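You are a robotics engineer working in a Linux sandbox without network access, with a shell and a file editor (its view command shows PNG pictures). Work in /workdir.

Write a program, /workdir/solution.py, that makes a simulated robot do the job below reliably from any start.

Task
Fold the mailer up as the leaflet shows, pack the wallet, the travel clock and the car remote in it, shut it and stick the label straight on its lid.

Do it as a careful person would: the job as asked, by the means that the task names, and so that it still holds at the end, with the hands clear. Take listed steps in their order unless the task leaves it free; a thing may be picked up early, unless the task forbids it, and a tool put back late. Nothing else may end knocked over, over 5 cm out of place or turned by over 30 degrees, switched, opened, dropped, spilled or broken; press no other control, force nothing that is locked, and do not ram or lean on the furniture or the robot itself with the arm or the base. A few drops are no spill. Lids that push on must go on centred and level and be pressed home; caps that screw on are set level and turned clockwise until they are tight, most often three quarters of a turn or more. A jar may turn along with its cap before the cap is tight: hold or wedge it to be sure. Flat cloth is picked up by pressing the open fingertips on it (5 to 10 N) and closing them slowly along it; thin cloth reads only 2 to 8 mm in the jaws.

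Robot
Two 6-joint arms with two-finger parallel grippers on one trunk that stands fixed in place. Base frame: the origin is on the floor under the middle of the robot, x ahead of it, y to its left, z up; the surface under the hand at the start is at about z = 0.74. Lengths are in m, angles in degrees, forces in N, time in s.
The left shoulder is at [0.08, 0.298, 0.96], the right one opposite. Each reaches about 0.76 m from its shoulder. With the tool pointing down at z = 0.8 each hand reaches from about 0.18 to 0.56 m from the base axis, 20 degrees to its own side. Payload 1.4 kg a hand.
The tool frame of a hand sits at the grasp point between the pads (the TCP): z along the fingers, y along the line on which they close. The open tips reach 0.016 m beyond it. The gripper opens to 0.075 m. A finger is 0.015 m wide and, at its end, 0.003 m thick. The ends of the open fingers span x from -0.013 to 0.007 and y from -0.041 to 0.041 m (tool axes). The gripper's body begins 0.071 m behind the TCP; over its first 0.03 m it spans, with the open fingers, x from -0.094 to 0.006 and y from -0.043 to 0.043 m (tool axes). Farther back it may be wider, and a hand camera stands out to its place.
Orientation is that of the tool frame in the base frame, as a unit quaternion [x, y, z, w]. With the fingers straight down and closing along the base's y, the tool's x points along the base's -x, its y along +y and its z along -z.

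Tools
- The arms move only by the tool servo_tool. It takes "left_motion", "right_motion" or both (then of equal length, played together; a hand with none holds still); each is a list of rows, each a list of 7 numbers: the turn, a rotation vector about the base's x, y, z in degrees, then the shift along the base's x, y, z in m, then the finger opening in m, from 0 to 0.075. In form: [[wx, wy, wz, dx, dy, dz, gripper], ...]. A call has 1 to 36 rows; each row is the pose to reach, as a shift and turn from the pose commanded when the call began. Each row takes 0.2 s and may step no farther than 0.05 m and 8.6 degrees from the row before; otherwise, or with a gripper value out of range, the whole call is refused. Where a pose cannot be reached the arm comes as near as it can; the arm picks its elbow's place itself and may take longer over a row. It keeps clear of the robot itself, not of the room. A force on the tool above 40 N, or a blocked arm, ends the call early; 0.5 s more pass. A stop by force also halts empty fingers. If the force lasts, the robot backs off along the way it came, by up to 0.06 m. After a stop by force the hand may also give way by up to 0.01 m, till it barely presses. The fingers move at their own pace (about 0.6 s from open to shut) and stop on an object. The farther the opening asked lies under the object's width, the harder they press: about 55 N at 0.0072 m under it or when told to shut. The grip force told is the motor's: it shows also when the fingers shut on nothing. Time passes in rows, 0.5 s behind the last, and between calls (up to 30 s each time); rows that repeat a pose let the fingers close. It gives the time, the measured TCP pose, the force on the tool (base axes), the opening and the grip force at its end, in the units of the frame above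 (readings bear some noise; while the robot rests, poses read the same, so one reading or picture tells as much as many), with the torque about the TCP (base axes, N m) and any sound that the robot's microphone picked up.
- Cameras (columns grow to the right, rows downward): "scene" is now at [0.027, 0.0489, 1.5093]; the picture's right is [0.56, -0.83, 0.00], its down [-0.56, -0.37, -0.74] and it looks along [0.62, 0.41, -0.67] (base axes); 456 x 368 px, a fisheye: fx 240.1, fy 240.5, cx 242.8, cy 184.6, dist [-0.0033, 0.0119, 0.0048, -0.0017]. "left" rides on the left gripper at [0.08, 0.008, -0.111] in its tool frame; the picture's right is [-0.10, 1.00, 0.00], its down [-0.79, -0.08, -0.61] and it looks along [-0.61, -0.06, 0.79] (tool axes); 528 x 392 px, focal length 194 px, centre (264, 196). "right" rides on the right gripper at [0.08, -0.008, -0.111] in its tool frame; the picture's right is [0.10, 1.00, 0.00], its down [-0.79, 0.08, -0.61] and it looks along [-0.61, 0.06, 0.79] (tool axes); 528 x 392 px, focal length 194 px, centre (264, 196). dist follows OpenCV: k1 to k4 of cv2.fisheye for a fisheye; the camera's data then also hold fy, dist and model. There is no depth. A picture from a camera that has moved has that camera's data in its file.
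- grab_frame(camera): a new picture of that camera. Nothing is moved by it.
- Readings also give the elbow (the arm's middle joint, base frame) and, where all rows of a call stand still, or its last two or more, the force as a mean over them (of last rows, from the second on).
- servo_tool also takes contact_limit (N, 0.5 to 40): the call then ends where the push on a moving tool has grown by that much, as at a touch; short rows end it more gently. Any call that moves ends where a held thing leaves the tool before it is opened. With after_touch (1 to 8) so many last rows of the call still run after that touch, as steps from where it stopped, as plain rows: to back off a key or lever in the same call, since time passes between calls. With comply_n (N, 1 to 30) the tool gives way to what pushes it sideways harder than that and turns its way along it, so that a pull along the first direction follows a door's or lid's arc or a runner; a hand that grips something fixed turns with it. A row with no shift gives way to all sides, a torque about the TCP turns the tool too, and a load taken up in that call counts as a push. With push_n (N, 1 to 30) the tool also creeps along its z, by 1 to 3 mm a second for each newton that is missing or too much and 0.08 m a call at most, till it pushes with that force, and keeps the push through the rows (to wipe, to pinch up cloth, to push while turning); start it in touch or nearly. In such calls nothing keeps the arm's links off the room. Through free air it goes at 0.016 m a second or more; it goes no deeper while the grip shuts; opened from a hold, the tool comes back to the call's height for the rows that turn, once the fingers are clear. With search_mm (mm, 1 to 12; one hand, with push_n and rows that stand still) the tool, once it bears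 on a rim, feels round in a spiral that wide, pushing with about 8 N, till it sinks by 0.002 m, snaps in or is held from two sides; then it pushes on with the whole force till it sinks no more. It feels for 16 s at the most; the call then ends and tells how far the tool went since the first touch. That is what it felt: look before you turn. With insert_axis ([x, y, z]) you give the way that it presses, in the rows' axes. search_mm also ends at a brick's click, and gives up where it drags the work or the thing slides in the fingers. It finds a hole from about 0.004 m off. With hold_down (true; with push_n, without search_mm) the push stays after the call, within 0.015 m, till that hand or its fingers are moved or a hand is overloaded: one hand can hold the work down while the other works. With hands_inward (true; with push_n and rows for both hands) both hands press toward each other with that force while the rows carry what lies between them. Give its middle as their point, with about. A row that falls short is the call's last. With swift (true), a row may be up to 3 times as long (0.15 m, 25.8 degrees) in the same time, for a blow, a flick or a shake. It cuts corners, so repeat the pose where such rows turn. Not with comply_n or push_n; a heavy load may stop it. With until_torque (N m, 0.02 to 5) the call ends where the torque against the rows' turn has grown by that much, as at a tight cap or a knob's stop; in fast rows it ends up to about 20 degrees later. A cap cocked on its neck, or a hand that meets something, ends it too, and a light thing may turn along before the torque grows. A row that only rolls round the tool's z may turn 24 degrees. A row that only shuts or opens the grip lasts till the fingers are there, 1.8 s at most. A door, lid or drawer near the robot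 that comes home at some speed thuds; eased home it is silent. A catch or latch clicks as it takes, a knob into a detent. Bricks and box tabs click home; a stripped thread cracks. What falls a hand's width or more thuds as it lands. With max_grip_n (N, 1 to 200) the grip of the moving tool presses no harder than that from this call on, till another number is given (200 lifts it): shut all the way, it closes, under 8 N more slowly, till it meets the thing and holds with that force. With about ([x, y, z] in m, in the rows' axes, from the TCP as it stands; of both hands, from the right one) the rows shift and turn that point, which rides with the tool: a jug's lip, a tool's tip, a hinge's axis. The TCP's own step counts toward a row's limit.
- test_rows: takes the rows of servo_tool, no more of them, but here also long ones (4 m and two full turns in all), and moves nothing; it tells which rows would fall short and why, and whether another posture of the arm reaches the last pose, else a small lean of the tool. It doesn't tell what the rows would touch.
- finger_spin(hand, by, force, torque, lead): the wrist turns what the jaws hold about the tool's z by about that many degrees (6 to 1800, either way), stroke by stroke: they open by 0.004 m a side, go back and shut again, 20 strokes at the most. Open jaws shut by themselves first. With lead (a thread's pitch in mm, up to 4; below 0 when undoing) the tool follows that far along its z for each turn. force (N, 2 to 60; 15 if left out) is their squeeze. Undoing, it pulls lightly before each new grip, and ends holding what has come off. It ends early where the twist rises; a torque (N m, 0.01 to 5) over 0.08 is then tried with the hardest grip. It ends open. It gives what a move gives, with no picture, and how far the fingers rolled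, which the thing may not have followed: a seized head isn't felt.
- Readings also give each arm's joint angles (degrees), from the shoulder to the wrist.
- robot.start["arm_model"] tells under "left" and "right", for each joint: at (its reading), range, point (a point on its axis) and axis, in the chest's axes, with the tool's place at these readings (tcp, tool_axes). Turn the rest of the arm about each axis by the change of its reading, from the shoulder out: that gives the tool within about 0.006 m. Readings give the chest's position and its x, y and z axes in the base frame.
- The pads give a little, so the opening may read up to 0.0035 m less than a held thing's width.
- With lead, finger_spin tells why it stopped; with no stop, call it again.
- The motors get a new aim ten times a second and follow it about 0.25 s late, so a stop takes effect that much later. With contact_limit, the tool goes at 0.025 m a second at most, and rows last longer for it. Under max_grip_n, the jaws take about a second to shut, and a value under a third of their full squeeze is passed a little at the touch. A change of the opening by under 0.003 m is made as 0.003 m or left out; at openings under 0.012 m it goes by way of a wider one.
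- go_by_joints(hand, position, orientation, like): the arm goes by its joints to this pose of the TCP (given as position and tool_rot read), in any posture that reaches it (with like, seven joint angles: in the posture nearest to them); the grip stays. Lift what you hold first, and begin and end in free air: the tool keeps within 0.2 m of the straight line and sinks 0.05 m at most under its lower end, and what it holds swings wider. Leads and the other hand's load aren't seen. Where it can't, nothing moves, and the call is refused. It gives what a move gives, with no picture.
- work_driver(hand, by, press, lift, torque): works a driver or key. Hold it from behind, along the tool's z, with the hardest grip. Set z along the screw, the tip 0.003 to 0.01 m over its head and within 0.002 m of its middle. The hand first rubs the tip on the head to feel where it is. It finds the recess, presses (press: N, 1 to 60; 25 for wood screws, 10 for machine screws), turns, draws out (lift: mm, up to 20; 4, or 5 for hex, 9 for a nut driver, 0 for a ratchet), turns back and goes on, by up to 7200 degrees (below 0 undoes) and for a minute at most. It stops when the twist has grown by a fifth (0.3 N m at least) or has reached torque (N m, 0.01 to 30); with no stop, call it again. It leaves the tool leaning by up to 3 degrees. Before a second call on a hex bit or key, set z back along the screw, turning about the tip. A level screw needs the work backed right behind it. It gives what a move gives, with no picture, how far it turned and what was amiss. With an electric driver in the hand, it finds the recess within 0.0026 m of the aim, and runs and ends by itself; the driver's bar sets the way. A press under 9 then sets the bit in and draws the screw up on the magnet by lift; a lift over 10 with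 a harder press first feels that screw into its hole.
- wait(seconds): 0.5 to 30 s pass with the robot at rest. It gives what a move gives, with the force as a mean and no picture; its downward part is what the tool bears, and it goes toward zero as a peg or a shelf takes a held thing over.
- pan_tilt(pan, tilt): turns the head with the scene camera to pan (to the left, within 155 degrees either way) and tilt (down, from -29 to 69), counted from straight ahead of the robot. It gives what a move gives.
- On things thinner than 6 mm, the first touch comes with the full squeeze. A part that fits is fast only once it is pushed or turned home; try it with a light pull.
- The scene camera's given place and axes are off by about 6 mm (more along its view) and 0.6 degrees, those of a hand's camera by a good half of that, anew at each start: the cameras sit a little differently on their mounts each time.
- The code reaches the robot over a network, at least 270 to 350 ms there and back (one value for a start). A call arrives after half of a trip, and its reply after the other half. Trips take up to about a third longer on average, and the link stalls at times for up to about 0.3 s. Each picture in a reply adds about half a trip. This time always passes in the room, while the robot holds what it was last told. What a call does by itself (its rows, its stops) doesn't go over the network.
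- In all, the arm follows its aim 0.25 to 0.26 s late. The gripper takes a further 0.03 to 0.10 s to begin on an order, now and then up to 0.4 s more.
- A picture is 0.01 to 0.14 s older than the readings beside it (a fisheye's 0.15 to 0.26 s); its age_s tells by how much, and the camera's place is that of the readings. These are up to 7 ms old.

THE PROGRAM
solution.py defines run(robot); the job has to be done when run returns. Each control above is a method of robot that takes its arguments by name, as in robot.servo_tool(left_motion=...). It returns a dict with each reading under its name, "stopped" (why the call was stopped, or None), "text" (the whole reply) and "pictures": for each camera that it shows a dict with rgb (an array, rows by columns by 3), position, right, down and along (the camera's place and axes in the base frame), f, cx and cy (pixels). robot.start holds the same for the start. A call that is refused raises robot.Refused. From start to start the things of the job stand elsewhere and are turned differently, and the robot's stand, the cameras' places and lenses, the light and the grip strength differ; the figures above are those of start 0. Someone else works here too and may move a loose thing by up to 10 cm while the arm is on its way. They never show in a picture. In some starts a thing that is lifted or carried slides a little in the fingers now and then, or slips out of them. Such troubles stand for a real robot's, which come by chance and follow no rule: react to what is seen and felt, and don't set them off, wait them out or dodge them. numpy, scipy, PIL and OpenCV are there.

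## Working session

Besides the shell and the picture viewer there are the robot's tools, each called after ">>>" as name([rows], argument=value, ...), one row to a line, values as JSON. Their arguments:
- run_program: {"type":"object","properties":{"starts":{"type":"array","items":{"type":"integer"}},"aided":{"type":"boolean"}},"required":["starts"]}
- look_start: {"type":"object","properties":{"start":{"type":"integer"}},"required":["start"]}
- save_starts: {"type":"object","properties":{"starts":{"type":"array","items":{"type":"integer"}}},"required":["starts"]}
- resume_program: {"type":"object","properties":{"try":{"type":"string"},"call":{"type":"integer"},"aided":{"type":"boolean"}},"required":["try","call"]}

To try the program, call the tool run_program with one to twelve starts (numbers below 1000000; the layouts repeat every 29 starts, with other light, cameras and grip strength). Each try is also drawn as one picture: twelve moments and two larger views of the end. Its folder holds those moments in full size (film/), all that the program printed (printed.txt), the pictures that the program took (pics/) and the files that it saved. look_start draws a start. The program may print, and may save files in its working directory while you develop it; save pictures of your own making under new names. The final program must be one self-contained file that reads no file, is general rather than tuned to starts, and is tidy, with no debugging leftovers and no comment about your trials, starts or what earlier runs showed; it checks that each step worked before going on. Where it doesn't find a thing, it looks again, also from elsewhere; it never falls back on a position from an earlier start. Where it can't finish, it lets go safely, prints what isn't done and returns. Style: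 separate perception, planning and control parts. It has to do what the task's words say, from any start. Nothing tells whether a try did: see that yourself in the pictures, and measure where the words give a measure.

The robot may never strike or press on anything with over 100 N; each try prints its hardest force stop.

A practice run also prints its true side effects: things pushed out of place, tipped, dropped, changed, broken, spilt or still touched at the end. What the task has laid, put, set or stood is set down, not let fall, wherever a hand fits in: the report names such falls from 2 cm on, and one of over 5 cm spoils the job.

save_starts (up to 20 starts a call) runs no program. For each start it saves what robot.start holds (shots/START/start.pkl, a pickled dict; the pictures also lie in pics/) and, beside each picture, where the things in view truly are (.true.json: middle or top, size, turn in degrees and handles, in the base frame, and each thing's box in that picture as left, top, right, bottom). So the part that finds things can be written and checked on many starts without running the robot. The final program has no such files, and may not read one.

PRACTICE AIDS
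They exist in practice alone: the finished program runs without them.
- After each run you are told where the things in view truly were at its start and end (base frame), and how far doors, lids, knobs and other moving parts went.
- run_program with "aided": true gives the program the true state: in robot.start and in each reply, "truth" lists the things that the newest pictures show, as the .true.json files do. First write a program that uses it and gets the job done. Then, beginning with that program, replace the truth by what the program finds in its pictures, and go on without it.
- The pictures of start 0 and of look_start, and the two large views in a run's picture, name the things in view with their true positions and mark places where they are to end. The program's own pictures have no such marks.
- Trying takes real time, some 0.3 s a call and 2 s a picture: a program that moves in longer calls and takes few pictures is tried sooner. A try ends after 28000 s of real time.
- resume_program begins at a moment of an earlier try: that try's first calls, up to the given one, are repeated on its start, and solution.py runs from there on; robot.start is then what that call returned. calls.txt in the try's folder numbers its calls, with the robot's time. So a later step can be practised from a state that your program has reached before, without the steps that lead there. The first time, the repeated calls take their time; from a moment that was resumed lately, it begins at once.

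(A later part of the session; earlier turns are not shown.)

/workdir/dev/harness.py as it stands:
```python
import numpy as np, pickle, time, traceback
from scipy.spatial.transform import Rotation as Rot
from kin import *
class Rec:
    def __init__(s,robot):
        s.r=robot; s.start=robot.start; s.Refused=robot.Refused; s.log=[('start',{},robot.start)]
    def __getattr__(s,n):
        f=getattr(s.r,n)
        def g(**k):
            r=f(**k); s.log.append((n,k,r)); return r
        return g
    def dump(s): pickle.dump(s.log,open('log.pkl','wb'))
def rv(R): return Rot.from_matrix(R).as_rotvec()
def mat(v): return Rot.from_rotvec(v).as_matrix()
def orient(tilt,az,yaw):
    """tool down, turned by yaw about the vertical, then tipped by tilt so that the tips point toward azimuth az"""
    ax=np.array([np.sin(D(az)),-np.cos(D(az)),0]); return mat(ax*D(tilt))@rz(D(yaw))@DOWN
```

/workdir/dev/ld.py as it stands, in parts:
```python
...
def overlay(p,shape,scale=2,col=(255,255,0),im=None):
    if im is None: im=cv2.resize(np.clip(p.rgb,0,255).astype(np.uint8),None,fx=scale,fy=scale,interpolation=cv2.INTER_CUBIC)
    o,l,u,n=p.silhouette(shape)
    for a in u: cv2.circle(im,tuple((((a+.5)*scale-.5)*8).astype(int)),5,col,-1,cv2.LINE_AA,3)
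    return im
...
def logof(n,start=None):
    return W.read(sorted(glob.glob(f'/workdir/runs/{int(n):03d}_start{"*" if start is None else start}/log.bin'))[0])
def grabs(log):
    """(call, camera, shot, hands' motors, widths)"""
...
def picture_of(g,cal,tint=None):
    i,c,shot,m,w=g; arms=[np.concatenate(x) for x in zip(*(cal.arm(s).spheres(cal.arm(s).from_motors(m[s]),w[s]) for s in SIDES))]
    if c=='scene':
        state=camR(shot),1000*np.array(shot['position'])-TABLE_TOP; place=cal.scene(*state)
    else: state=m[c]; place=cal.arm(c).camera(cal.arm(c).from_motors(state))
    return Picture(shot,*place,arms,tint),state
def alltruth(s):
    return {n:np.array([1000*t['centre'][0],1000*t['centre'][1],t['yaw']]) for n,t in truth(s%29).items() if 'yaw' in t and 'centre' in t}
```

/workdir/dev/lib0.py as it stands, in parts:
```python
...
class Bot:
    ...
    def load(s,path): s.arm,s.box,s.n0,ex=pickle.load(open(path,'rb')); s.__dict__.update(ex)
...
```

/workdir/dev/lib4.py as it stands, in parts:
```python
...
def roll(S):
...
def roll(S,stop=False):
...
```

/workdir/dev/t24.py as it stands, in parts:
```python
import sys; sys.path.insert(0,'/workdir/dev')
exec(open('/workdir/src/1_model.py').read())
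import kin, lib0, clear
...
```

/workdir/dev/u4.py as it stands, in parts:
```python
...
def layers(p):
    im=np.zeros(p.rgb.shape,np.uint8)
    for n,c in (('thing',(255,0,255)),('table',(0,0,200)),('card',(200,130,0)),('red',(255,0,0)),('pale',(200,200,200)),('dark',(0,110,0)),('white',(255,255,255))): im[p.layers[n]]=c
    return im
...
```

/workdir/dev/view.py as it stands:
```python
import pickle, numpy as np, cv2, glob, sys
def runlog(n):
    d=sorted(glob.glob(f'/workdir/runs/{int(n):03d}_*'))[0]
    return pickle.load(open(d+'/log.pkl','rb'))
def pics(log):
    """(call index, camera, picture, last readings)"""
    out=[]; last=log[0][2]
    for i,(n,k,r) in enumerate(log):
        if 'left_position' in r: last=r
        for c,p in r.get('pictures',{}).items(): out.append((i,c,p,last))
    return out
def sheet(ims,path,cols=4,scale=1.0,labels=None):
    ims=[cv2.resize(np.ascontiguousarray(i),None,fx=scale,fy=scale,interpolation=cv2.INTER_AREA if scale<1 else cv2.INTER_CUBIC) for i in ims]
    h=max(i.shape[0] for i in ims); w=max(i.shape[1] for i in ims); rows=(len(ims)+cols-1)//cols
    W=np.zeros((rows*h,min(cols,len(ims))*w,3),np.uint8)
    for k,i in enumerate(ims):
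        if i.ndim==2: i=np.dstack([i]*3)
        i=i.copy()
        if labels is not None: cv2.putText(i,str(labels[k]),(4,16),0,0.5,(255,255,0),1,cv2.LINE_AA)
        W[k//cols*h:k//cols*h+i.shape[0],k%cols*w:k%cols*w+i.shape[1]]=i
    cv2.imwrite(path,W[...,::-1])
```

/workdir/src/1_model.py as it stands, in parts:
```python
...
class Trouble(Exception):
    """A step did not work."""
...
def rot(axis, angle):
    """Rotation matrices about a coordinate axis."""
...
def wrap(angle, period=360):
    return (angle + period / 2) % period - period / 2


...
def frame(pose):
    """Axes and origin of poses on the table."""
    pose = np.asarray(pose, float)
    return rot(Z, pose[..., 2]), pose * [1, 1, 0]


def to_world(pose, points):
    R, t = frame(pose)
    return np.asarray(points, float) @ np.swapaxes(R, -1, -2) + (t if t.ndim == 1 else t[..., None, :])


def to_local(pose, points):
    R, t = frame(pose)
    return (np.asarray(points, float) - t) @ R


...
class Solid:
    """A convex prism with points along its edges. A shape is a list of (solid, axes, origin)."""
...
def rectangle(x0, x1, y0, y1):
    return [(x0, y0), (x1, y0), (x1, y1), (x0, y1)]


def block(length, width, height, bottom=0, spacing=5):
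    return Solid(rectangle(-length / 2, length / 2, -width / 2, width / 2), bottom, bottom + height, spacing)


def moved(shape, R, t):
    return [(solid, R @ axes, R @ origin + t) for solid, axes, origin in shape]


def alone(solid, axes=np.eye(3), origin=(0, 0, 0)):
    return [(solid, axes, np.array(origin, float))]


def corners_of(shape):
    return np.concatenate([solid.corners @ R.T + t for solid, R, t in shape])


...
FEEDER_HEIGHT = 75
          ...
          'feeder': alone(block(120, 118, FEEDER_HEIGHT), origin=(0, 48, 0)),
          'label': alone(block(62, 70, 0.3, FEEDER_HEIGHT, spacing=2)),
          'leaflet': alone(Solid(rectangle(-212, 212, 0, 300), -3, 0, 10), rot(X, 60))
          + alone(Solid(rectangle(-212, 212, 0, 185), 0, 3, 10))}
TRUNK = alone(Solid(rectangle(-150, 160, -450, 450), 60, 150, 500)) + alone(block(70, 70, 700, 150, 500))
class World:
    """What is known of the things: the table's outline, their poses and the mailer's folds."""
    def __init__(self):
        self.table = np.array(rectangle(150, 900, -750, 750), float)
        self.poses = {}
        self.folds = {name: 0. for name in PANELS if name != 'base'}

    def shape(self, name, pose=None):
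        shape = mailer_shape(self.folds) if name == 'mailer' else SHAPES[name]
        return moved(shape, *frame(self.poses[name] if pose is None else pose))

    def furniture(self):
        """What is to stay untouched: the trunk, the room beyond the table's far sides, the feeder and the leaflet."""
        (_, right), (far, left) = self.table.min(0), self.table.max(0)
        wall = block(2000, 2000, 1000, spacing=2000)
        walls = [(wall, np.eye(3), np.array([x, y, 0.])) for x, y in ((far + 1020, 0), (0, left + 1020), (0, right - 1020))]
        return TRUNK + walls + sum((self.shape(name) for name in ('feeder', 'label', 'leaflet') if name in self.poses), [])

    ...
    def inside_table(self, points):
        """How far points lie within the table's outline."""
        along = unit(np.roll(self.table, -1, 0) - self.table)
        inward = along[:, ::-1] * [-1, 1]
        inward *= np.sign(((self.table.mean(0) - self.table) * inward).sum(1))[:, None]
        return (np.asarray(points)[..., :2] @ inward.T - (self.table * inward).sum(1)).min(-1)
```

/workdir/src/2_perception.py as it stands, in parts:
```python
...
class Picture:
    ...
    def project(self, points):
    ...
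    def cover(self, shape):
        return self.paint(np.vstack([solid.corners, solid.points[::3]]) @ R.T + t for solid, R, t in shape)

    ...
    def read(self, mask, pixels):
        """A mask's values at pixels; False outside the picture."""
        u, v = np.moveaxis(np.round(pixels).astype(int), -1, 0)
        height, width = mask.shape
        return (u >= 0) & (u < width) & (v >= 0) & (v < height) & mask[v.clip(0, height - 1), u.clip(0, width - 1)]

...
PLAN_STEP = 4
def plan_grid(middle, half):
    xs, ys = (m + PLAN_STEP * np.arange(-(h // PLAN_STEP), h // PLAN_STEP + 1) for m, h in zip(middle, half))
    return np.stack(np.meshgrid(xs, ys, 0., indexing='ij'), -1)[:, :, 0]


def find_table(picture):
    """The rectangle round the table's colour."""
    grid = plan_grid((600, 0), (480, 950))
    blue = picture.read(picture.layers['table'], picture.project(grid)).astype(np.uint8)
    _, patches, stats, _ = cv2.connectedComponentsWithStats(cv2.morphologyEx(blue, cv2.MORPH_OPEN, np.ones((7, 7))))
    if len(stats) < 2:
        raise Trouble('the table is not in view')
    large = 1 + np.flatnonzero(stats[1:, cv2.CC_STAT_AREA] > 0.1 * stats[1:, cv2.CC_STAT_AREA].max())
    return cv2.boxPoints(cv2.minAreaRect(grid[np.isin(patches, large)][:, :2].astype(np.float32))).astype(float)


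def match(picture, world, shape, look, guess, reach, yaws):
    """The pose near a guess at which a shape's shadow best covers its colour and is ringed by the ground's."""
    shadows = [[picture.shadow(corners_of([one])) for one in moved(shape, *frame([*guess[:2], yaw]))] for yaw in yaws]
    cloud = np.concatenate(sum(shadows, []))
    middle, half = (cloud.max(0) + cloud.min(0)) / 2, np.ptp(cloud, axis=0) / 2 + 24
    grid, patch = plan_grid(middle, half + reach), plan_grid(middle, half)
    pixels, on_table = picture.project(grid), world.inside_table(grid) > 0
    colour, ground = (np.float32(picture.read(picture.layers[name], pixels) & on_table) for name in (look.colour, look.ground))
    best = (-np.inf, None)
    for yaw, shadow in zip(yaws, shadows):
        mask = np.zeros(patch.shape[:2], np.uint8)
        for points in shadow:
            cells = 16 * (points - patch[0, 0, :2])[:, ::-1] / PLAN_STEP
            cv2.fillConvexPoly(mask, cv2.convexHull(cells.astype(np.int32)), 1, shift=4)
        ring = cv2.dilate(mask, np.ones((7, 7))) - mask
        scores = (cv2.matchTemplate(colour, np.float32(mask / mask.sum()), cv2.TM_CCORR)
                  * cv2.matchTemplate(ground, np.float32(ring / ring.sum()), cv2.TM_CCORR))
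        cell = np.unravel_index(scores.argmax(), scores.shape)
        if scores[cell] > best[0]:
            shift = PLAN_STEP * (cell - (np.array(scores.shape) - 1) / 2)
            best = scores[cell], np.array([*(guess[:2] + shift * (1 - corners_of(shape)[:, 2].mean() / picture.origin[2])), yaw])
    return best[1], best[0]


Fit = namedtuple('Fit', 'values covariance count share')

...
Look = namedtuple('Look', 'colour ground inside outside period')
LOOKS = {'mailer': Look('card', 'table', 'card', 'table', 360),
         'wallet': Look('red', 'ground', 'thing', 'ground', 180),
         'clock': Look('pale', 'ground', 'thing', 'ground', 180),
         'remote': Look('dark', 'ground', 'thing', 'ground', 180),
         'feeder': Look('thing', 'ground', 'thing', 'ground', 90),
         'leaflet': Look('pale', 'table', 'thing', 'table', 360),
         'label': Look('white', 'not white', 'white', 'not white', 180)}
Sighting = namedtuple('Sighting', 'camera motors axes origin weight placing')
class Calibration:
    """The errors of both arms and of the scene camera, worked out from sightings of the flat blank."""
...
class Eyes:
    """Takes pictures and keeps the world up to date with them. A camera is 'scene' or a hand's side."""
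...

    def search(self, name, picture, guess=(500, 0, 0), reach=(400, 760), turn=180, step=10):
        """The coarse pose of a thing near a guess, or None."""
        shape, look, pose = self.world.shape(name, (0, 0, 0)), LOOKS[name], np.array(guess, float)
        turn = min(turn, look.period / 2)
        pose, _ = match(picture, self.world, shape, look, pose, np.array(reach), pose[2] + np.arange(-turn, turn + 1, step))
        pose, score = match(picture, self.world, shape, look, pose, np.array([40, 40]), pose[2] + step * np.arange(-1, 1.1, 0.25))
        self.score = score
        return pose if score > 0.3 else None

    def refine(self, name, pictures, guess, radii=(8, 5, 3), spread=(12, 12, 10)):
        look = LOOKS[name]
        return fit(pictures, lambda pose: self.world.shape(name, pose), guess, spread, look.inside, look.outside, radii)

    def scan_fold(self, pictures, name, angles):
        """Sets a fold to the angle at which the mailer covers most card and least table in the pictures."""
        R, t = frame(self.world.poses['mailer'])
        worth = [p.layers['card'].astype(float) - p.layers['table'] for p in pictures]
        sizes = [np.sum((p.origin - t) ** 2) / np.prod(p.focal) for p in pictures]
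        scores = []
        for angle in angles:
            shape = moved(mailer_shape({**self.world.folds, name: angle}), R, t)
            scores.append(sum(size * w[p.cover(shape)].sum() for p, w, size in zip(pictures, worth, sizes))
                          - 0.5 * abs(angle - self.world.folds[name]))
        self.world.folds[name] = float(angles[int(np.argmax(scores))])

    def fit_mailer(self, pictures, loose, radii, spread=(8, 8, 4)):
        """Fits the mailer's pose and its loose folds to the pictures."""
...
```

View /workdir/v/a.png

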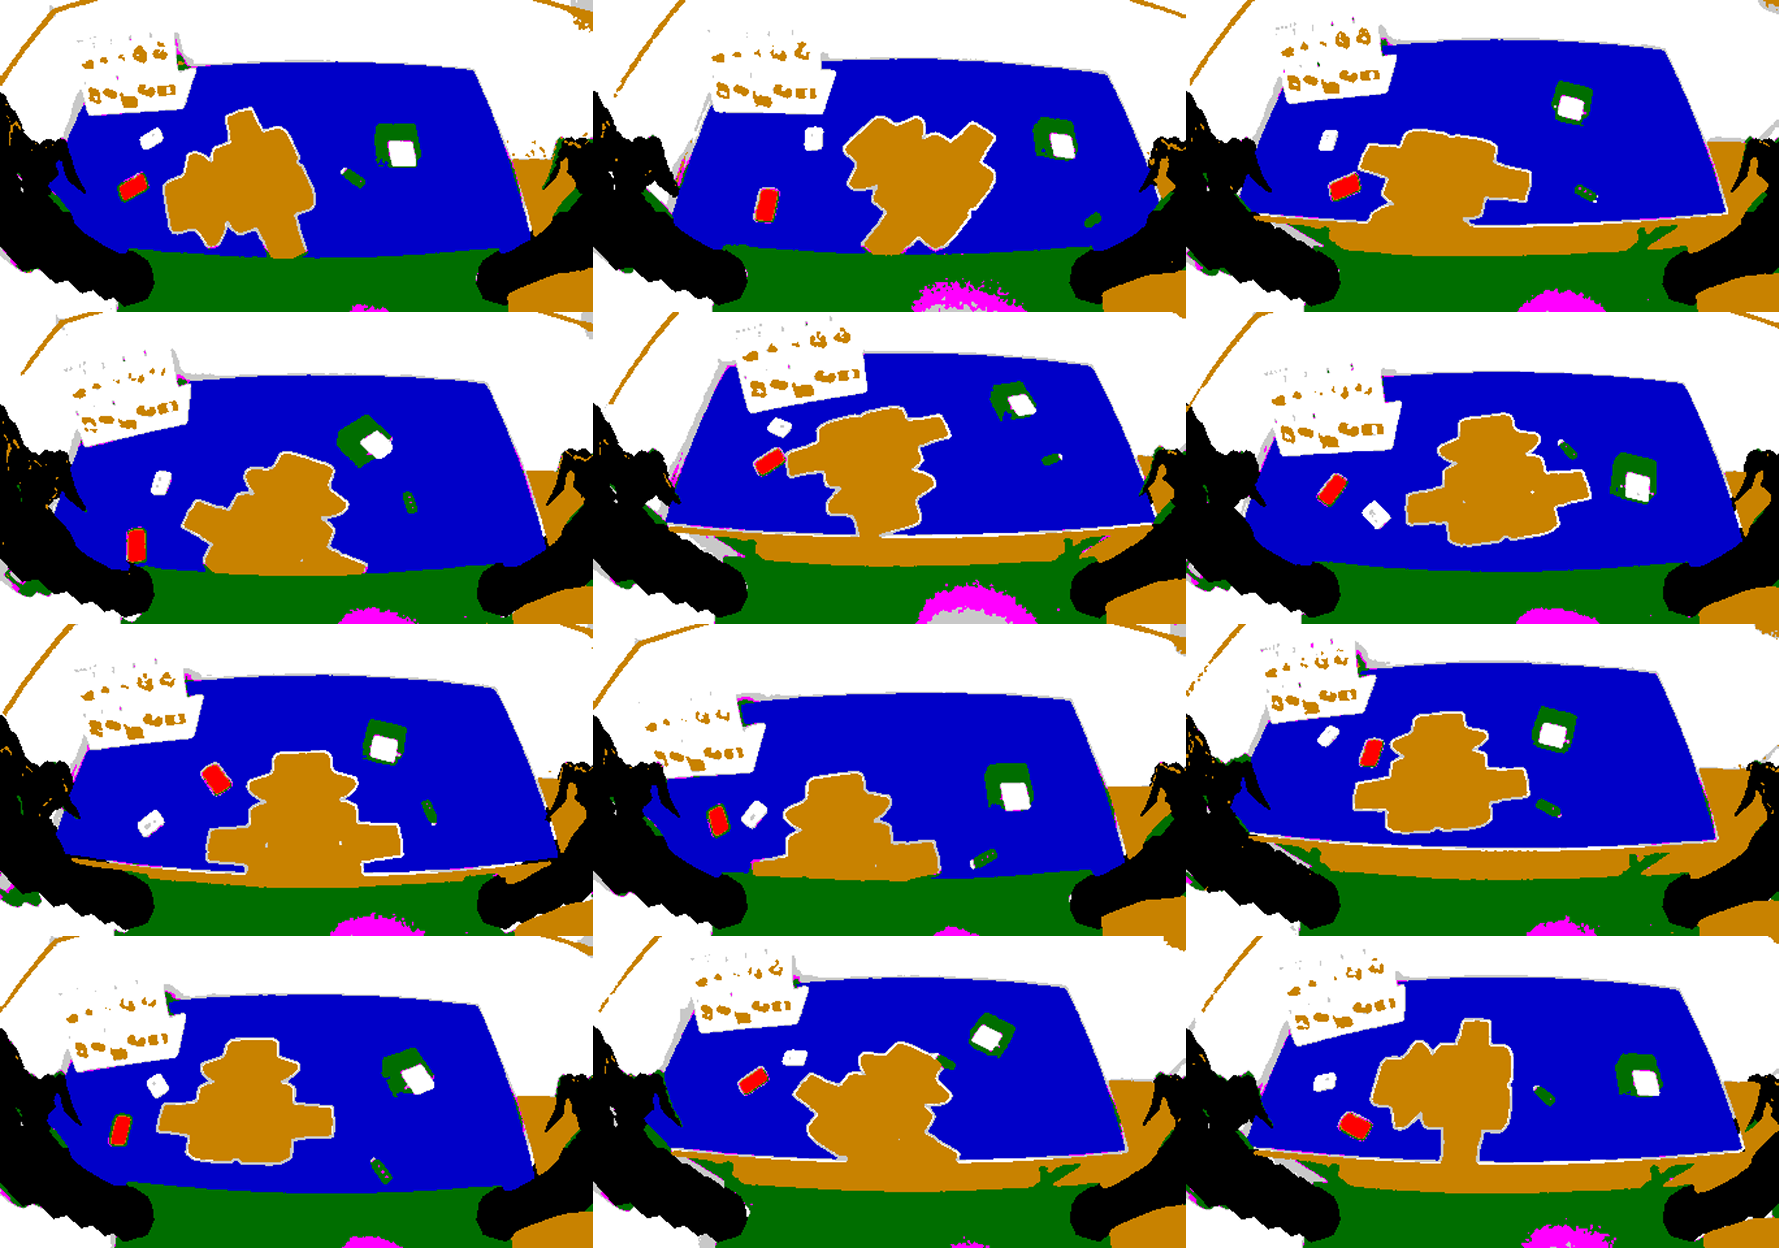

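```bash
cd /workdir; python - <<'E'
p='src/1_model.py'; s=open(p).read()
s=s.replace('''          'label': alone(block(62, 70, 0.3, FEEDER_HEIGHT, spacing=2)),
          'leaflet': alone(Solid(rectangle(-212, 212, 0, 300), -3, 0, 10), rot(X, 60))
          + alone(Solid(rectangle(-212, 212, 0, 185), 0, 3, 10))}''','''          'label': alone(block(62, 70, 0.3, FEEDER_HEIGHT, spacing=2))}''')
s=s.replace("""        self.poses = {}
""","""        self.leaflet = []
        self.poses = {}
""")
s=s.replace("""        return TRUNK + walls + sum((self.shape(name) for name in ('feeder', 'label', 'leaflet') if name in self.poses), [])""",
"""        return TRUNK + walls + self.leaflet + sum((self.shape(name) for name in ('feeder', 'label') if name in self.poses), [])""")
open(p,'w').write(s)
p='src/2_perception.py'; s=open(p).read()
old=s[s.index("def find_table(picture):"):s.index("def match(")]
new='''def large_patches(mask, share, width):
    """The patches of a mask that are wider than so many cells and have a share of the largest one's area."""
    _, patches, stats, _ = cv2.connectedComponentsWithStats(cv2.morphologyEx(np.uint8(mask), cv2.MORPH_OPEN, np.ones((width, width))))
    areas = stats[1:, cv2.CC_STAT_AREA]
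    return np.isin(patches, 1 + np.flatnonzero(areas >= share * areas.max(initial=0)))


def find_table(picture):
    """The rectangle round the table's colour."""
    grid = plan_grid((600, 0), (480, 950))
    blue = large_patches(picture.read(picture.layers['table'], picture.project(grid)), 0.1, 7)
    if not blue.any():
        raise Trouble('the table is not in view')
    return cv2.boxPoints(cv2.minAreaRect(np.float32(grid[blue][:, :2]))).astype(float)


def find_leaflet(picture, world):
    """The upright block round the leaflet's pale patch that takes up least of the table."""
    grid = plan_grid((600, 0), (480, 950))
    on_table = world.inside_table(grid) > 20
    pale = np.uint8(picture.read(picture.layers['pale'], picture.project(grid)) & on_table)
    pale = large_patches(large_patches(pale, 1, 3), 1, 1)
    if pale.sum() * PLAN_STEP ** 2 < 150 ** 2:
        return []
    blocks = []
    for yaw in range(0, 90, 2):
        patch, table = (to_local((0, 0, yaw), grid[cells])[:, :2] for cells in (pale, on_table))
        low, high = patch.min(0), patch.max(0)
        blocks.append((((table >= low) & (table <= high)).all(1).sum(), yaw, low[0], high[0], low[1], high[1]))
    _, yaw, *bounds = min(blocks)
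    return alone(Solid(rectangle(*bounds), 0, 270, 50), rot(Z, yaw))


'''
s=s.replace(old,new).replace("large_patches(large_patches(pale, 1, 3), 1, 1)","large_patches(pale, 1, 3)").replace("pale = np.uint8(picture.read(picture.layers['pale'], picture.project(grid)) & on_table)\n    pale = large_patches(pale, 1, 3)","pale = large_patches(picture.read(picture.layers['pale'], picture.project(grid)) & on_table, 1, 3)")
s=s.replace("""         'leaflet': Look('pale', 'table', 'thing', 'table', 360),
         'label': Look('white', 'not white', 'white', 'not white', 180)}""","""         'label': Look('white', 'not white', 'white', 'not white', 180)}""")
open(p,'w').write(s)
E
cat > dev/u3.py <<'E'
from ld import *
S=[0,2,6,7,8,11,17,18,20,23,24,25]; D=pickle.load(open('/workdir/dev/cal96.pkl','rb')); ims=[]
for s in S:
    G=grabs(logof(96,s)); cal=Calibration(); cal.errors=D[s][0]; p,_=picture_of(G[0],cal); w=World(); w.table=find_table(p); e=Eyes(None,w); T=alltruth(s); o=[]; im=None
    g=D[s][1][0]; gt=T['mailer']
    for n,tn in (('mailer','mailer'),('wallet','wallet'),('clock','travel clock'),('remote','car remote'),('feeder','label'),('label','label')):
        t=time.time(); pose=e.search(n,p,guess=(500,0,-90)) if n!='label' else e.search(n,p,f.values,(100,100),10)
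        if pose is None: o.append(f'{n} NONE {e.score:.2f}'); continue
        f=e.refine(n,[p],pose); tt=to_world(g,to_local(gt,T[tn]*[1,1,0])); tt[2]=T[tn][2]+g[2]-gt[2]; d=f.values-tt; d[2]=wrap(d[2],LOOKS[n].period)
        o.append(f'{n[:3]} {e.score:.2f} {f.share:.2f} {d.round(0)}'); im=overlay(p,w.shape(n,f.values),im=im)
    lf=find_leaflet(p,w); c=corners_of(lf)[4:]
    u=(p.project(np.concatenate([np.linspace(a,b,20) for a,b in zip(c,np.roll(c,-1,0))]))*2).astype(np.int32); cv2.polylines(im,[u],True,(255,0,255))
    print(s,*o); ims.append(im[100:600,30:])
sheet(ims,'/workdir/v/a.png',3,0.7)
E
time python dev/u3.py
```

```text
0 mai 0.67 0.91 [-0. -0.  0.] wal 0.62 0.94 [-3. -0.  0.] clo 0.90 0.99 [2. 5. 1.] rem 0.51 0.51 [ 168. -172.   40.] fee 0.78 0.60 [ 8.  0. -2.] lab 0.89 1.00 [ 2. -2.  1.]
2 mai 0.65 0.92 [-0. -0. -0.] wal 0.59 0.92 [-5. -1.  0.] clo 0.89 0.99 [1. 4. 4.] rem 0.49 0.48 [342.   8. -34.] fee 0.80 0.80 [ 8. -0. -1.] lab 0.90 0.99 [ 2. -1.  1.]
6 mai 0.50 0.52 [ -0.   0. 180.] wal 0.63 0.91 [-2. -0.  1.] clo 0.87 0.82 [3. 6. 7.] rem 0.52 0.44 [371. -46.  17.] fee 0.74 0.65 [ 7. -1.  1.] lab 0.90 1.00 [4. 0. 2.]
7 mai 0.49 0.93 [-0.  0. -0.] wal 0.61 0.93 [-2.  0.  1.] clo 0.88 0.96 [3. 6. 3.] rem 0.51 0.69 [ 3. -0. -3.] fee 0.82 0.81 [2. 0. 0.] lab 0.89 0.99 [3. 1. 1.]
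8 mai 0.63 0.87 [ 0. -0.  0.] wal 0.54 0.81 [ 2.  1. -0.] clo 0.91 0.98 [ 8.  5. -3.] rem 0.50 0.39 [210. 142.  83.] fee 0.72 0.70 [32. 57.  1.] lab 0.79 0.79 [-6. -2. 89.]
11 mai 0.72 0.98 [ 0. -0. -0.] wal 0.62 0.97 [ 0.  1. -0.] clo 0.90 0.81 [ 4.  5. -0.] rem 0.50 0.49 [ -43. -244.   39.] fee 0.81 0.66 [ 7. -3. -1.] lab 0.92 1.00 [-0. -2. -0.]
17 mai 0.54 0.84 [ 0. -0.  0.] wal 0.62 0.95 [ 1.  0. -1.] clo 0.87 0.84 [6. 5. 3.] rem 0.52 0.73 [-2. -1. -4.] fee 0.76 0.48 [ 2. -0. -1.] lab 0.90 1.00 [ 1. -1. -0.]
18 mai 0.40 0.06 [83. 18.  2.] wal 0.56 0.88 [ 1. -1. -0.] clo 0.88 0.84 [ 4.  5. -1.] rem 0.51 0.51 [ 271. -134.  -27.] fee 0.80 0.73 [ 1. -2. -2.] lab 0.92 1.00 [-1. -3. -0.]
20 mai 0.71 0.94 [-0. -0. -0.] wal 0.63 0.94 [-0.  1.  0.] clo 0.89 0.97 [ 4.  6. -3.] rem 0.56 0.74 [-1. -2. -2.] fee 0.78 0.67 [ 3. -2.  0.] lab 0.92 0.99 [ 1. -1.  0.]
23 mai 0.67 0.96 [-0. -0. -0.] wal 0.55 0.85 [-1.  1.  1.] clo 0.91 0.98 [ 4.  5. -1.] rem 0.50 0.20 [317. -48. -47.] fee 0.77 0.65 [ 0. -3.  2.] lab 0.86 1.00 [ 1. -2. -0.]
24 mai 0.52 0.73 [ 0. -0.  0.] wal 0.60 0.95 [-2.  0.  1.] clo 0.87 0.89 [ 6.  6. -2.] rem 0.50 0.46 [ 184. -175.    4.] fee 0.77 0.81 [ 6. -4.  2.] lab 0.92 1.00 [2. 1. 1.]
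25 mai 0.62 0.89 [-0. -0.  0.] wal 0.62 0.88 [ 1.  1. -1.] clo 0.89 0.99 [ 6.  6. -2.] rem 0.49 0.48 [ 135. -342.   48.] fee 0.78 0.68 [ 5. -1. -2.] lab 0.89 1.00 [-2. -3.  0.]
real	0m13.137s
user	0m12.716s
sys	0m0.276s
```

View /workdir/v/a.png

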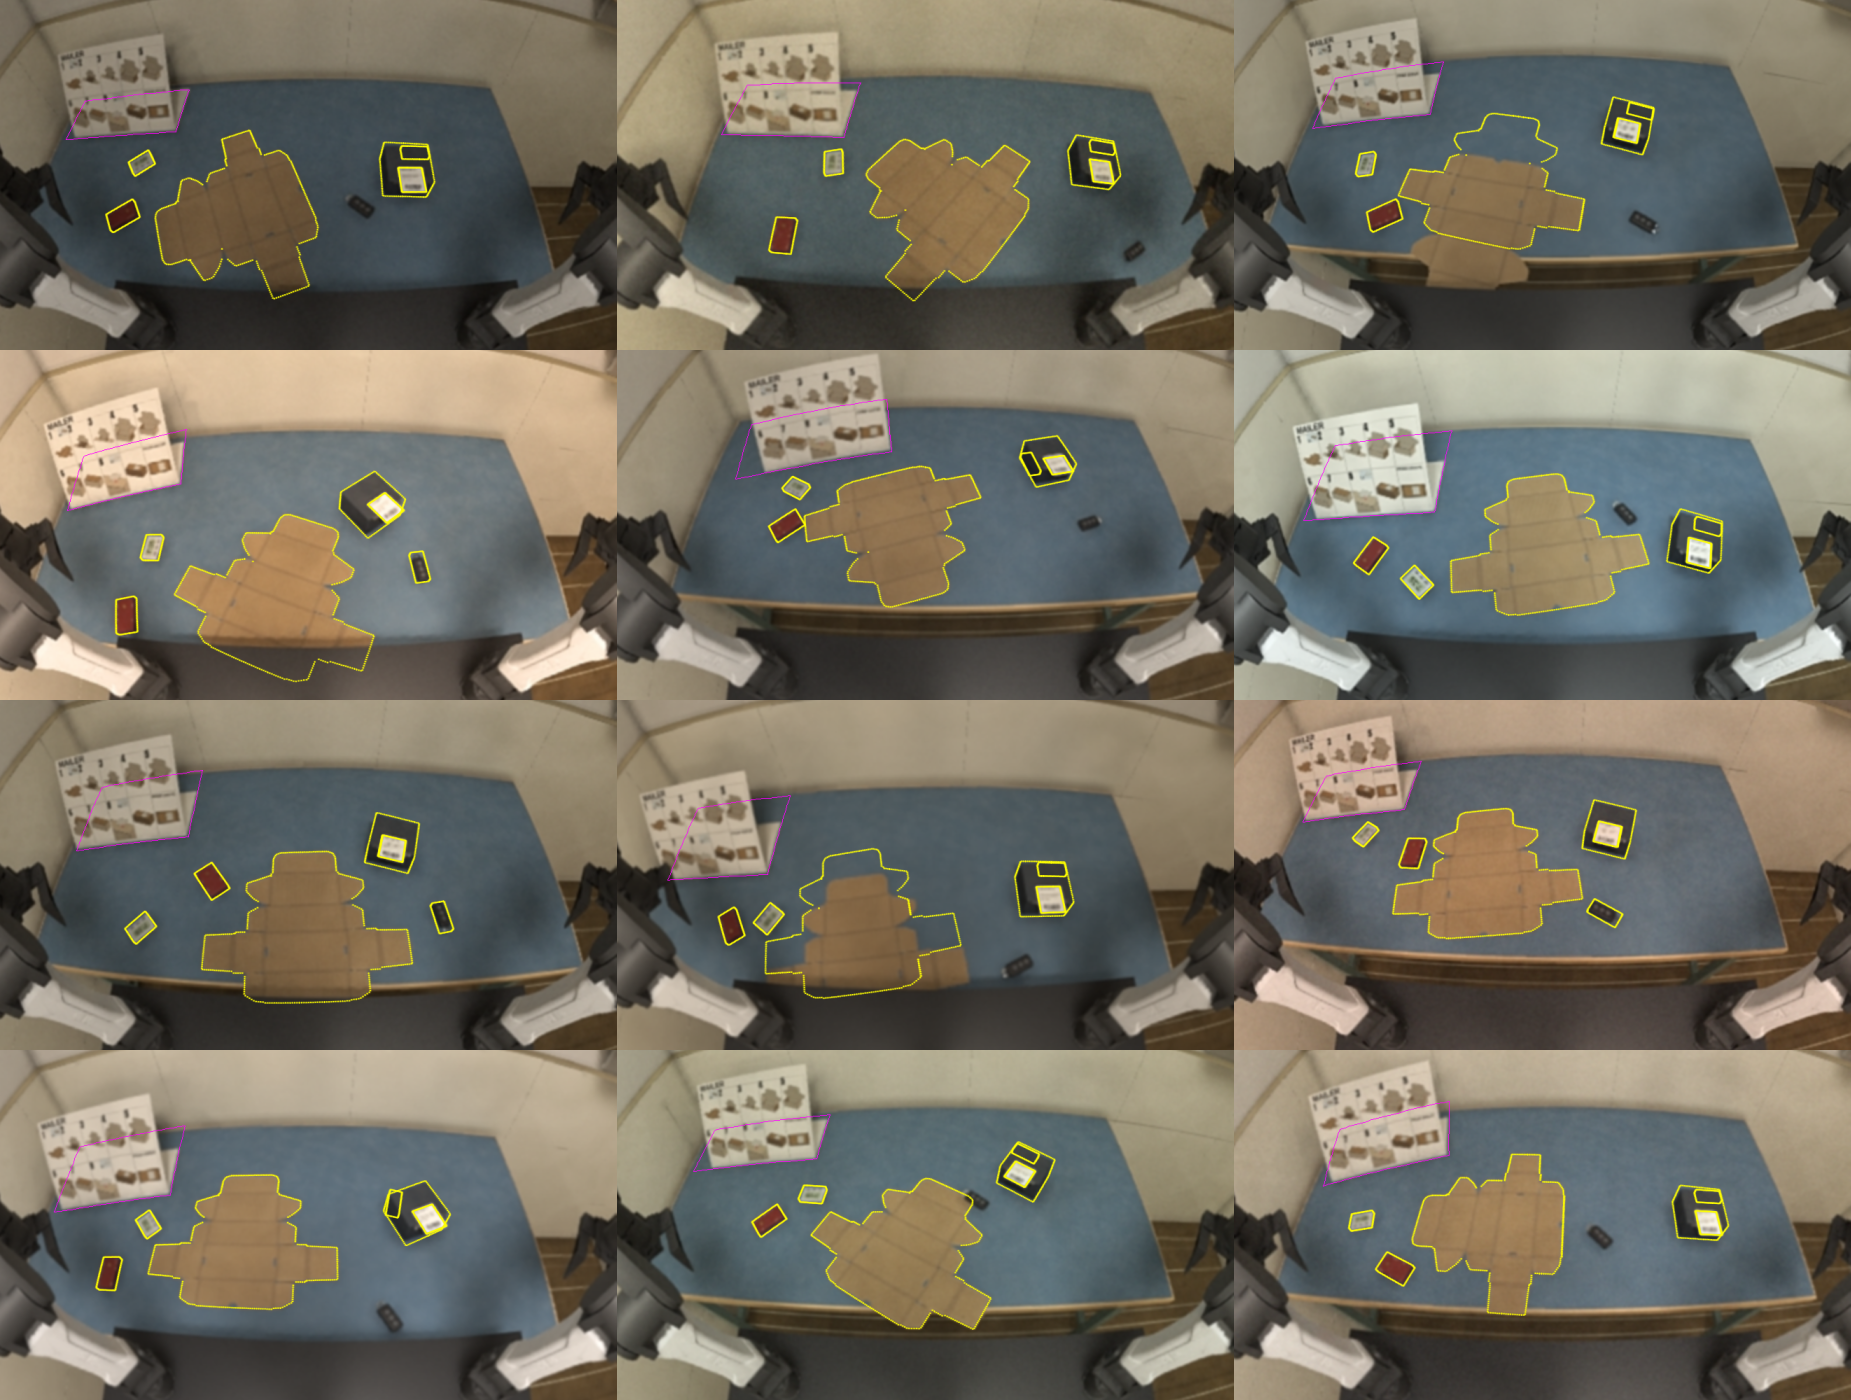

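```bash
cd /workdir; python - <<'E'
p='src/2_perception.py'; s=open(p).read()
old=s[s.index("def match("):s.index("Fit = namedtuple")]
new='''def match(picture, contrast, shape, guess, reach, yaws):
    """The pose near a guess at which a shape's shadow covers most of its colour and is ringed by the ground's.

    contrast gives for points on the table 1 where they show the colour and -1 where they show the ground.
    """
    shadows = [[picture.shadow(corners_of([one])) for one in moved(shape, *frame([*guess[:2], yaw]))] for yaw in yaws]
    cloud = np.concatenate(sum(shadows, []))
    middle, half = (cloud.max(0) + cloud.min(0)) / 2, np.ptp(cloud, axis=0) / 2 + 24
    plan, patch = np.float32(contrast(plan_grid(middle, half + reach))), plan_grid(middle, half)
    best = (-np.inf, None)
    for yaw, shadow in zip(yaws, shadows):
        mask = np.zeros(patch.shape[:2], np.uint8)
        for points in shadow:
            cells = 16 * (points - patch[0, 0, :2])[:, ::-1] / PLAN_STEP
            cv2.fillConvexPoly(mask, cv2.convexHull(cells.astype(np.int32)), 1, shift=4)
        ring = cv2.dilate(mask, np.ones((9, 9))) - mask
        scores = cv2.matchTemplate(plan, np.float32(mask / mask.sum() - ring / ring.sum()) / 2, cv2.TM_CCORR)
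        cell = np.unravel_index(scores.argmax(), scores.shape)
        if scores[cell] > best[0]:
            shift = PLAN_STEP * (cell - (np.array(scores.shape) - 1) / 2)
            best = scores[cell], np.array([*(guess[:2] + shift * (1 - corners_of(shape)[:, 2].mean() / picture.origin[2])), yaw])
    return best


'''
s=s.replace(old,new)
old=s[s.index("    def search(self"):s.index("    def refine(")]
new='''    def search(self, name, picture, guess=(500, 0, 0), reach=(400, 760), turn=180, step=10):
        """The coarse pose of a thing near a guess, or None."""
        world, look, pose = self.world, LOOKS[name], np.array(guess, float)
        layer = picture.layers[look.colour].astype(int) - picture.layers[look.ground]
        if name in ITEM_SIZES:
            layer *= ~picture.cover(world.shape('feeder') + world.leaflet)

        def contrast(grid):
            pixels = picture.project(grid)
            return (picture.read(layer > 0, pixels).astype(int) - picture.read(layer < 0, pixels)) * (world.inside_table(grid) > 0)

        shape, turn = world.shape(name, (0, 0, 0)), min(turn, look.period / 2)
        _, pose = match(picture, contrast, shape, pose, np.array(reach), pose[2] + np.arange(-turn, turn + 1, step))
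        self.score, pose = match(picture, contrast, shape, pose, np.array([40, 40]), pose[2] + step * np.arange(-1, 1.1, 0.25))
        return pose if self.score > 0.4 else None

    def find_feeder(self, picture):
        """The pose of the label on its feeder, which lies behind it, or None."""
        pose = self.search('label', picture)
        if pose is None:
            return None
        pose = max((pose + [0, 0, turn] for turn in (0, 90, 180, 270)),
                   key=lambda turned: picture.layers['thing'][picture.cover(self.world.shape('feeder', turned))].mean())
        return self.refine('label', [picture], pose).values

'''
s=s.replace(old,new)
s=s.replace("""         'feeder': Look('thing', 'ground', 'thing', 'ground', 90),
         'label': Look('white', 'not white', 'white', 'not white', 180)}""","""         'label': Look('white', 'dark', 'white', 'not white', 180)}""")
open(p,'w').write(s)
E
cat > dev/u3.py <<'E'
from ld import *
S=[0,2,6,7,8,11,17,18,20,23,24,25]; D=pickle.load(open('/workdir/dev/cal96.pkl','rb')); ims=[]
for s in S:
    G=grabs(logof(96,s)); cal=Calibration(); cal.errors=D[s][0]; p,_=picture_of(G[0],cal); w=World(); w.table=find_table(p); e=Eyes(None,w); T=alltruth(s); o=[]; im=None
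    g=D[s][1][0]; gt=T['mailer']; w.leaflet=find_leaflet(p,w); w.poses['feeder']=e.find_feeder(p)
    for n,tn in (('label','label'),('mailer','mailer'),('wallet','wallet'),('clock','travel clock'),('remote','car remote')):
        t=time.time(); pose=e.search(n,p) if n!='label' else w.poses['feeder']
        if pose is None: o.append(f'{n} NONE {e.score:.2f}'); continue
        f=e.refine(n,[p],pose); tt=to_world(g,to_local(gt,T[tn]*[1,1,0])); tt[2]=T[tn][2]+g[2]-gt[2]; d=f.values-tt; d[2]=wrap(d[2],LOOKS[n].period if n!='label' else 360)
        o.append(f'{n[:3]} {e.score:.2f} {f.share:.2f} {d.round(0)}'); im=overlay(p,w.shape(n,f.values),im=im)
    print(s,*o); ims.append(im[100:600,30:])
sheet(ims,'/workdir/v/a.png',3,0.7)
E
time python dev/u3.py
```

```text
0 lab 0.77 1.00 [ 2. -2.  0.] mai 0.84 0.91 [-0. -0.  0.] wal 0.77 0.94 [-3. -0.  0.] clo 0.91 0.99 [2. 5. 1.] rem 0.57 0.75 [ 1.  0. -0.]
2 lab 0.75 0.99 [ 2. -1.  0.] mai 0.84 0.92 [-0. -0. -0.] wal 0.74 0.92 [-5. -1.  0.] clo 0.90 0.99 [1. 4. 4.] rem 0.52 0.72 [ 1. -0.  0.]
6 lab 0.81 1.00 [4. 0. 2.] mai 0.66 0.80 [0. 0. 0.] wal 0.75 0.91 [-2. -0.  1.] clo 0.87 0.82 [3. 6. 7.] rem 0.51 0.65 [ 2. -1. -0.]
7 lab 0.72 0.99 [3. 1. 1.] mai 0.71 0.93 [-0.  0. -0.] wal 0.71 0.93 [-2.  0.  1.] clo 0.88 0.96 [3. 6. 3.] rem 0.51 0.69 [ 3. -0. -3.]
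8 lab 0.74 1.00 [-4. -1. -0.] mai 0.83 0.87 [ 0. -0.  0.] wal 0.71 0.81 [ 2.  1. -0.] clo 0.91 0.98 [ 8.  5. -3.] rem 0.53 0.76 [-4. -1.  4.]
11 lab 0.81 1.00 [-0. -2. -0.] mai 0.88 0.98 [ 0. -0. -0.] wal 0.76 0.97 [ 0.  1. -0.] clo 0.91 0.81 [ 4.  5. -0.] rem 0.48 0.80 [ 1. -2. -4.]
17 lab 0.82 1.00 [ 1. -1. -0.] mai 0.75 0.84 [ 0. -0.  0.] wal 0.75 0.95 [ 1.  0. -1.] clo 0.90 0.84 [6. 5. 3.] rem 0.53 0.73 [-2. -1. -4.]
18 lab 0.74 1.00 [-1. -3. -0.] mai 0.62 0.89 [ 0. -0.  0.] wal 0.72 0.88 [ 1. -1. -0.] clo 0.89 0.82 [ 4.  5. -1.] rem 0.58 0.81 [-2. -2.  2.]
20 lab 0.87 0.99 [ 1. -1.  0.] mai 0.87 0.94 [-0. -0. -0.] wal 0.77 0.94 [-0.  1.  0.] clo 0.90 0.97 [ 4.  6. -3.] rem 0.57 0.74 [-1. -2. -2.]
23 lab 0.68 1.00 [ 1. -2. -0.] mai 0.86 0.96 [-0. -0. -0.] wal 0.71 0.86 [-1.  0.  0.] clo 0.92 0.98 [ 4.  5. -1.] rem 0.54 0.73 [-0. -1. -1.]
24 lab 0.83 1.00 [2. 1. 1.] mai 0.74 0.73 [ 0. -0.  0.] wal 0.75 0.95 [-2.  0.  1.] clo 0.87 0.89 [ 6.  6. -2.] rem 0.48 0.76 [ 4.  1. -3.]
25 lab 0.74 1.00 [-2. -3.  0.] mai 0.82 0.89 [-0. -0.  0.] wal 0.74 0.88 [ 1.  1. -1.] clo 0.90 0.99 [ 6.  6. -2.] rem 0.55 0.71 [ 0. -0.  0.]
real	0m9.368s
user	0m9.138s
sys	0m0.282s
```

```bash
cd /workdir; sed -i 's/self.score > 0.4/self.score > 0.3/' src/2_perception.py; sed -n 1,48p dev/geo.py; python - <<'E'
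import sys; sys.path.insert(0,'/workdir/dev')
from view import *
for n in range(76,95,2):
    try: L=runlog(n)
    except Exception as e: continue
    T={}
    for _,k,r in L:
        for t in r.get('truth',[]): T[t['name']]=t
    print(n,' '.join(''.join(w[0] for w in k.split()[1:])+'=%.0f'%t['now'] for k,t in sorted(T.items()) if 'now' in t))
E
```

```text
"""articulated mailer and clearance checks (mm, box frame)"""
import numpy as np
from kin import *
from harness import orient, mat, rv
from clear import armparts, pair, handparts
def mirror(P): return [(-x,y) for x,y in P[::-1]]
def rect(x0,x1,y0,y1): return [(x0,y0),(x1,y0),(x1,y1),(x0,y1)]
EAR=[(95,52.5),(140.6,57),(140.6,102.5),(115.6,117.2),(95,118.7)]
WING=[(87,123),(110,128.2),(120,134.2),(130.3,142.2),(140.6,152.3),(149.6,163.5),(149.6,186.9),(87,209)]
# name: parent, hinge point, axis, outline
PAN={'base':(None,None,None,rect(-98,98,-49,49)),
 'fw':('base',(0,-49),(-1,0),rect(-95,95,-120.7,-49)),
 'bw':('base',(0,49),(1,0),rect(-95,95,49,120)),
 'l':('bw',(0,120),(1,0),rect(-87,87,120,215)),
 'tf':('l',(0,215),(1,0),[(-83,215),(83,215),(83,260),(77,274.5),(63,280.5),(-63,280.5),(-77,274.5),(-83,260)])}
for k,s in (('r',1),('l',-1)):
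    m=(lambda P:P) if s>0 else mirror
    PAN[k+'fe']=('fw',(95*s,0),(0,-s),m([(x,-y) for x,y in EAR[::-1]]))
    PAN[k+'be']=('bw',(95*s,0),(0,-s),m(EAR))
    PAN[k+'lw']=('l',(87*s,0),(0,-s),m(WING))
    PAN[k+'ow']=('base',(98*s,0),(0,-s),m(rect(98,170,-51,51)))
    PAN[k+'wt']=(k+'ow',(170*s,0),(0,-s),m(rect(170,176,-47,47)))
    PAN[k+'iw']=(k+'wt',(176*s,0),(0,-s),m([(176,-47),(246.2,-43.6),(249,0),(246.2,43.6),(176,47)]))
def frames(ang,R0=np.eye(3),t0=np.zeros(3)):
    F={}
    for k,(par,h,ax,_) in PAN.items():
        if par is None: F[k]=(R0,t0); continue
        R=mat(np.array([*ax,0.])*D(ang.get(k,0))); h=np.array([*h,1.5]); Rp,tp=F[par]; F[k]=(Rp@R,Rp@(h-R@h)+tp)
    return F
def on(ang,k,x,y,z=1.5):
    R,t=frames(ang)[k]; return R@[x,y,z]+t
EDG={}
for k,v in PAN.items():
    P=np.array(v[3],float); d=np.roll(P,-1,0)-P; n=np.stack([d[:,1],-d[:,0]],1); n/=np.linalg.norm(n,axis=1,keepdims=True); EDG[k]=(n,(n*P).sum(1))
def pdist(F,k,P):
    R,t=F[k]; Q=(P-t)@R; n,c=EDG[k]; a=(Q[:,:2]@n.T-c).max(1); b=abs(Q[:,2]-1.5)-1.5
    return np.hypot(np.maximum(a,0),np.maximum(b,0))
class Scene:
    def __init__(s,box): s.box=np.array(box,float); s.M=rz(D(box[2])); s.c=np.array([box[0],box[1],0.74])
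    def arm(s,h,p,tilt,az,yaw,g=0,side=0,px=0,pz=16,F=None):
        R=rz(D(s.box[2]+90))@(orient(tilt,az,yaw) if np.isscalar(tilt) else tilt); tip=s.M@np.array(p)/1000+s.c
        a,m=ik(h,tip-R@np.array([px,side*g/2,pz])/1000,R); A=armparts(h,a,g/1000)
        return dict(h=h,a=a,m=m,parts=A,tip=tip)
    def vsbox(s,A,F,skip=(),near=22):
        best=(99,'','')
        for part,P in A['parts'].items():
            if part in('upper',): continue
            Q=(P-s.c)@s.M*1000; far=np.linalg.norm(P-A['tip'],axis=1)*1000>near
76 bw=60 fw=90 lbe=-1 lfe=-1 low=1 l=0 rbe=89 rfe=89 riw=109 rlw=1 row=89 rwt=58
78 bw=72 fw=90 lbe=-1 lfe=-1 liw=47 llw=0 low=1 l=12 rbe=89 rfe=89 riw=88 rlw=1 row=90 rwt=92 tf=2
80 bw=91 fw=90 lbe=89 liw=86 llw=83 low=90 lwt=93 l=17 riw=88 rlw=86 row=90 rwt=91 tf=33
82 bw=91 fw=90 lfe=89 liw=86 llw=82 low=90 lwt=93 l=4 riw=86 rlw=76 row=90 rwt=94 tf=39
84 bw=91 fw=90 lfe=89 liw=86 llw=85 low=90 lwt=93 l=23 riw=88 rlw=86 row=90 rwt=91 tf=139
86 bw=91 fw=89 liw=86 llw=89 low=90 lwt=93 l=91 riw=88 rlw=89 row=90 rwt=91 tf=88
88 bw=91 fw=89 liw=86 llw=89 low=90 lwt=93 l=91 riw=88 row=90 rwt=91 tf=88
90 bw=91 fw=89 liw=86 llw=89 low=90 lwt=93 l=92 rfe=89 riw=88 rlw=89 row=90 rwt=91 tf=88
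92 bw=-0 fw=0 lbe=0 lfe=0 liw=-0 llw=0 low=-0 lwt=0 l=-0 rbe=0 rfe=0 riw=-0 rlw=0 row=-0 rwt=0
94 bw=-0 fw=0 lbe=0 lfe=0 liw=-0 llw=0 low=-0 lwt=1 l=0 rbe=0 rfe=0 riw=0 rlw=0 row=-0 rwt=0
```

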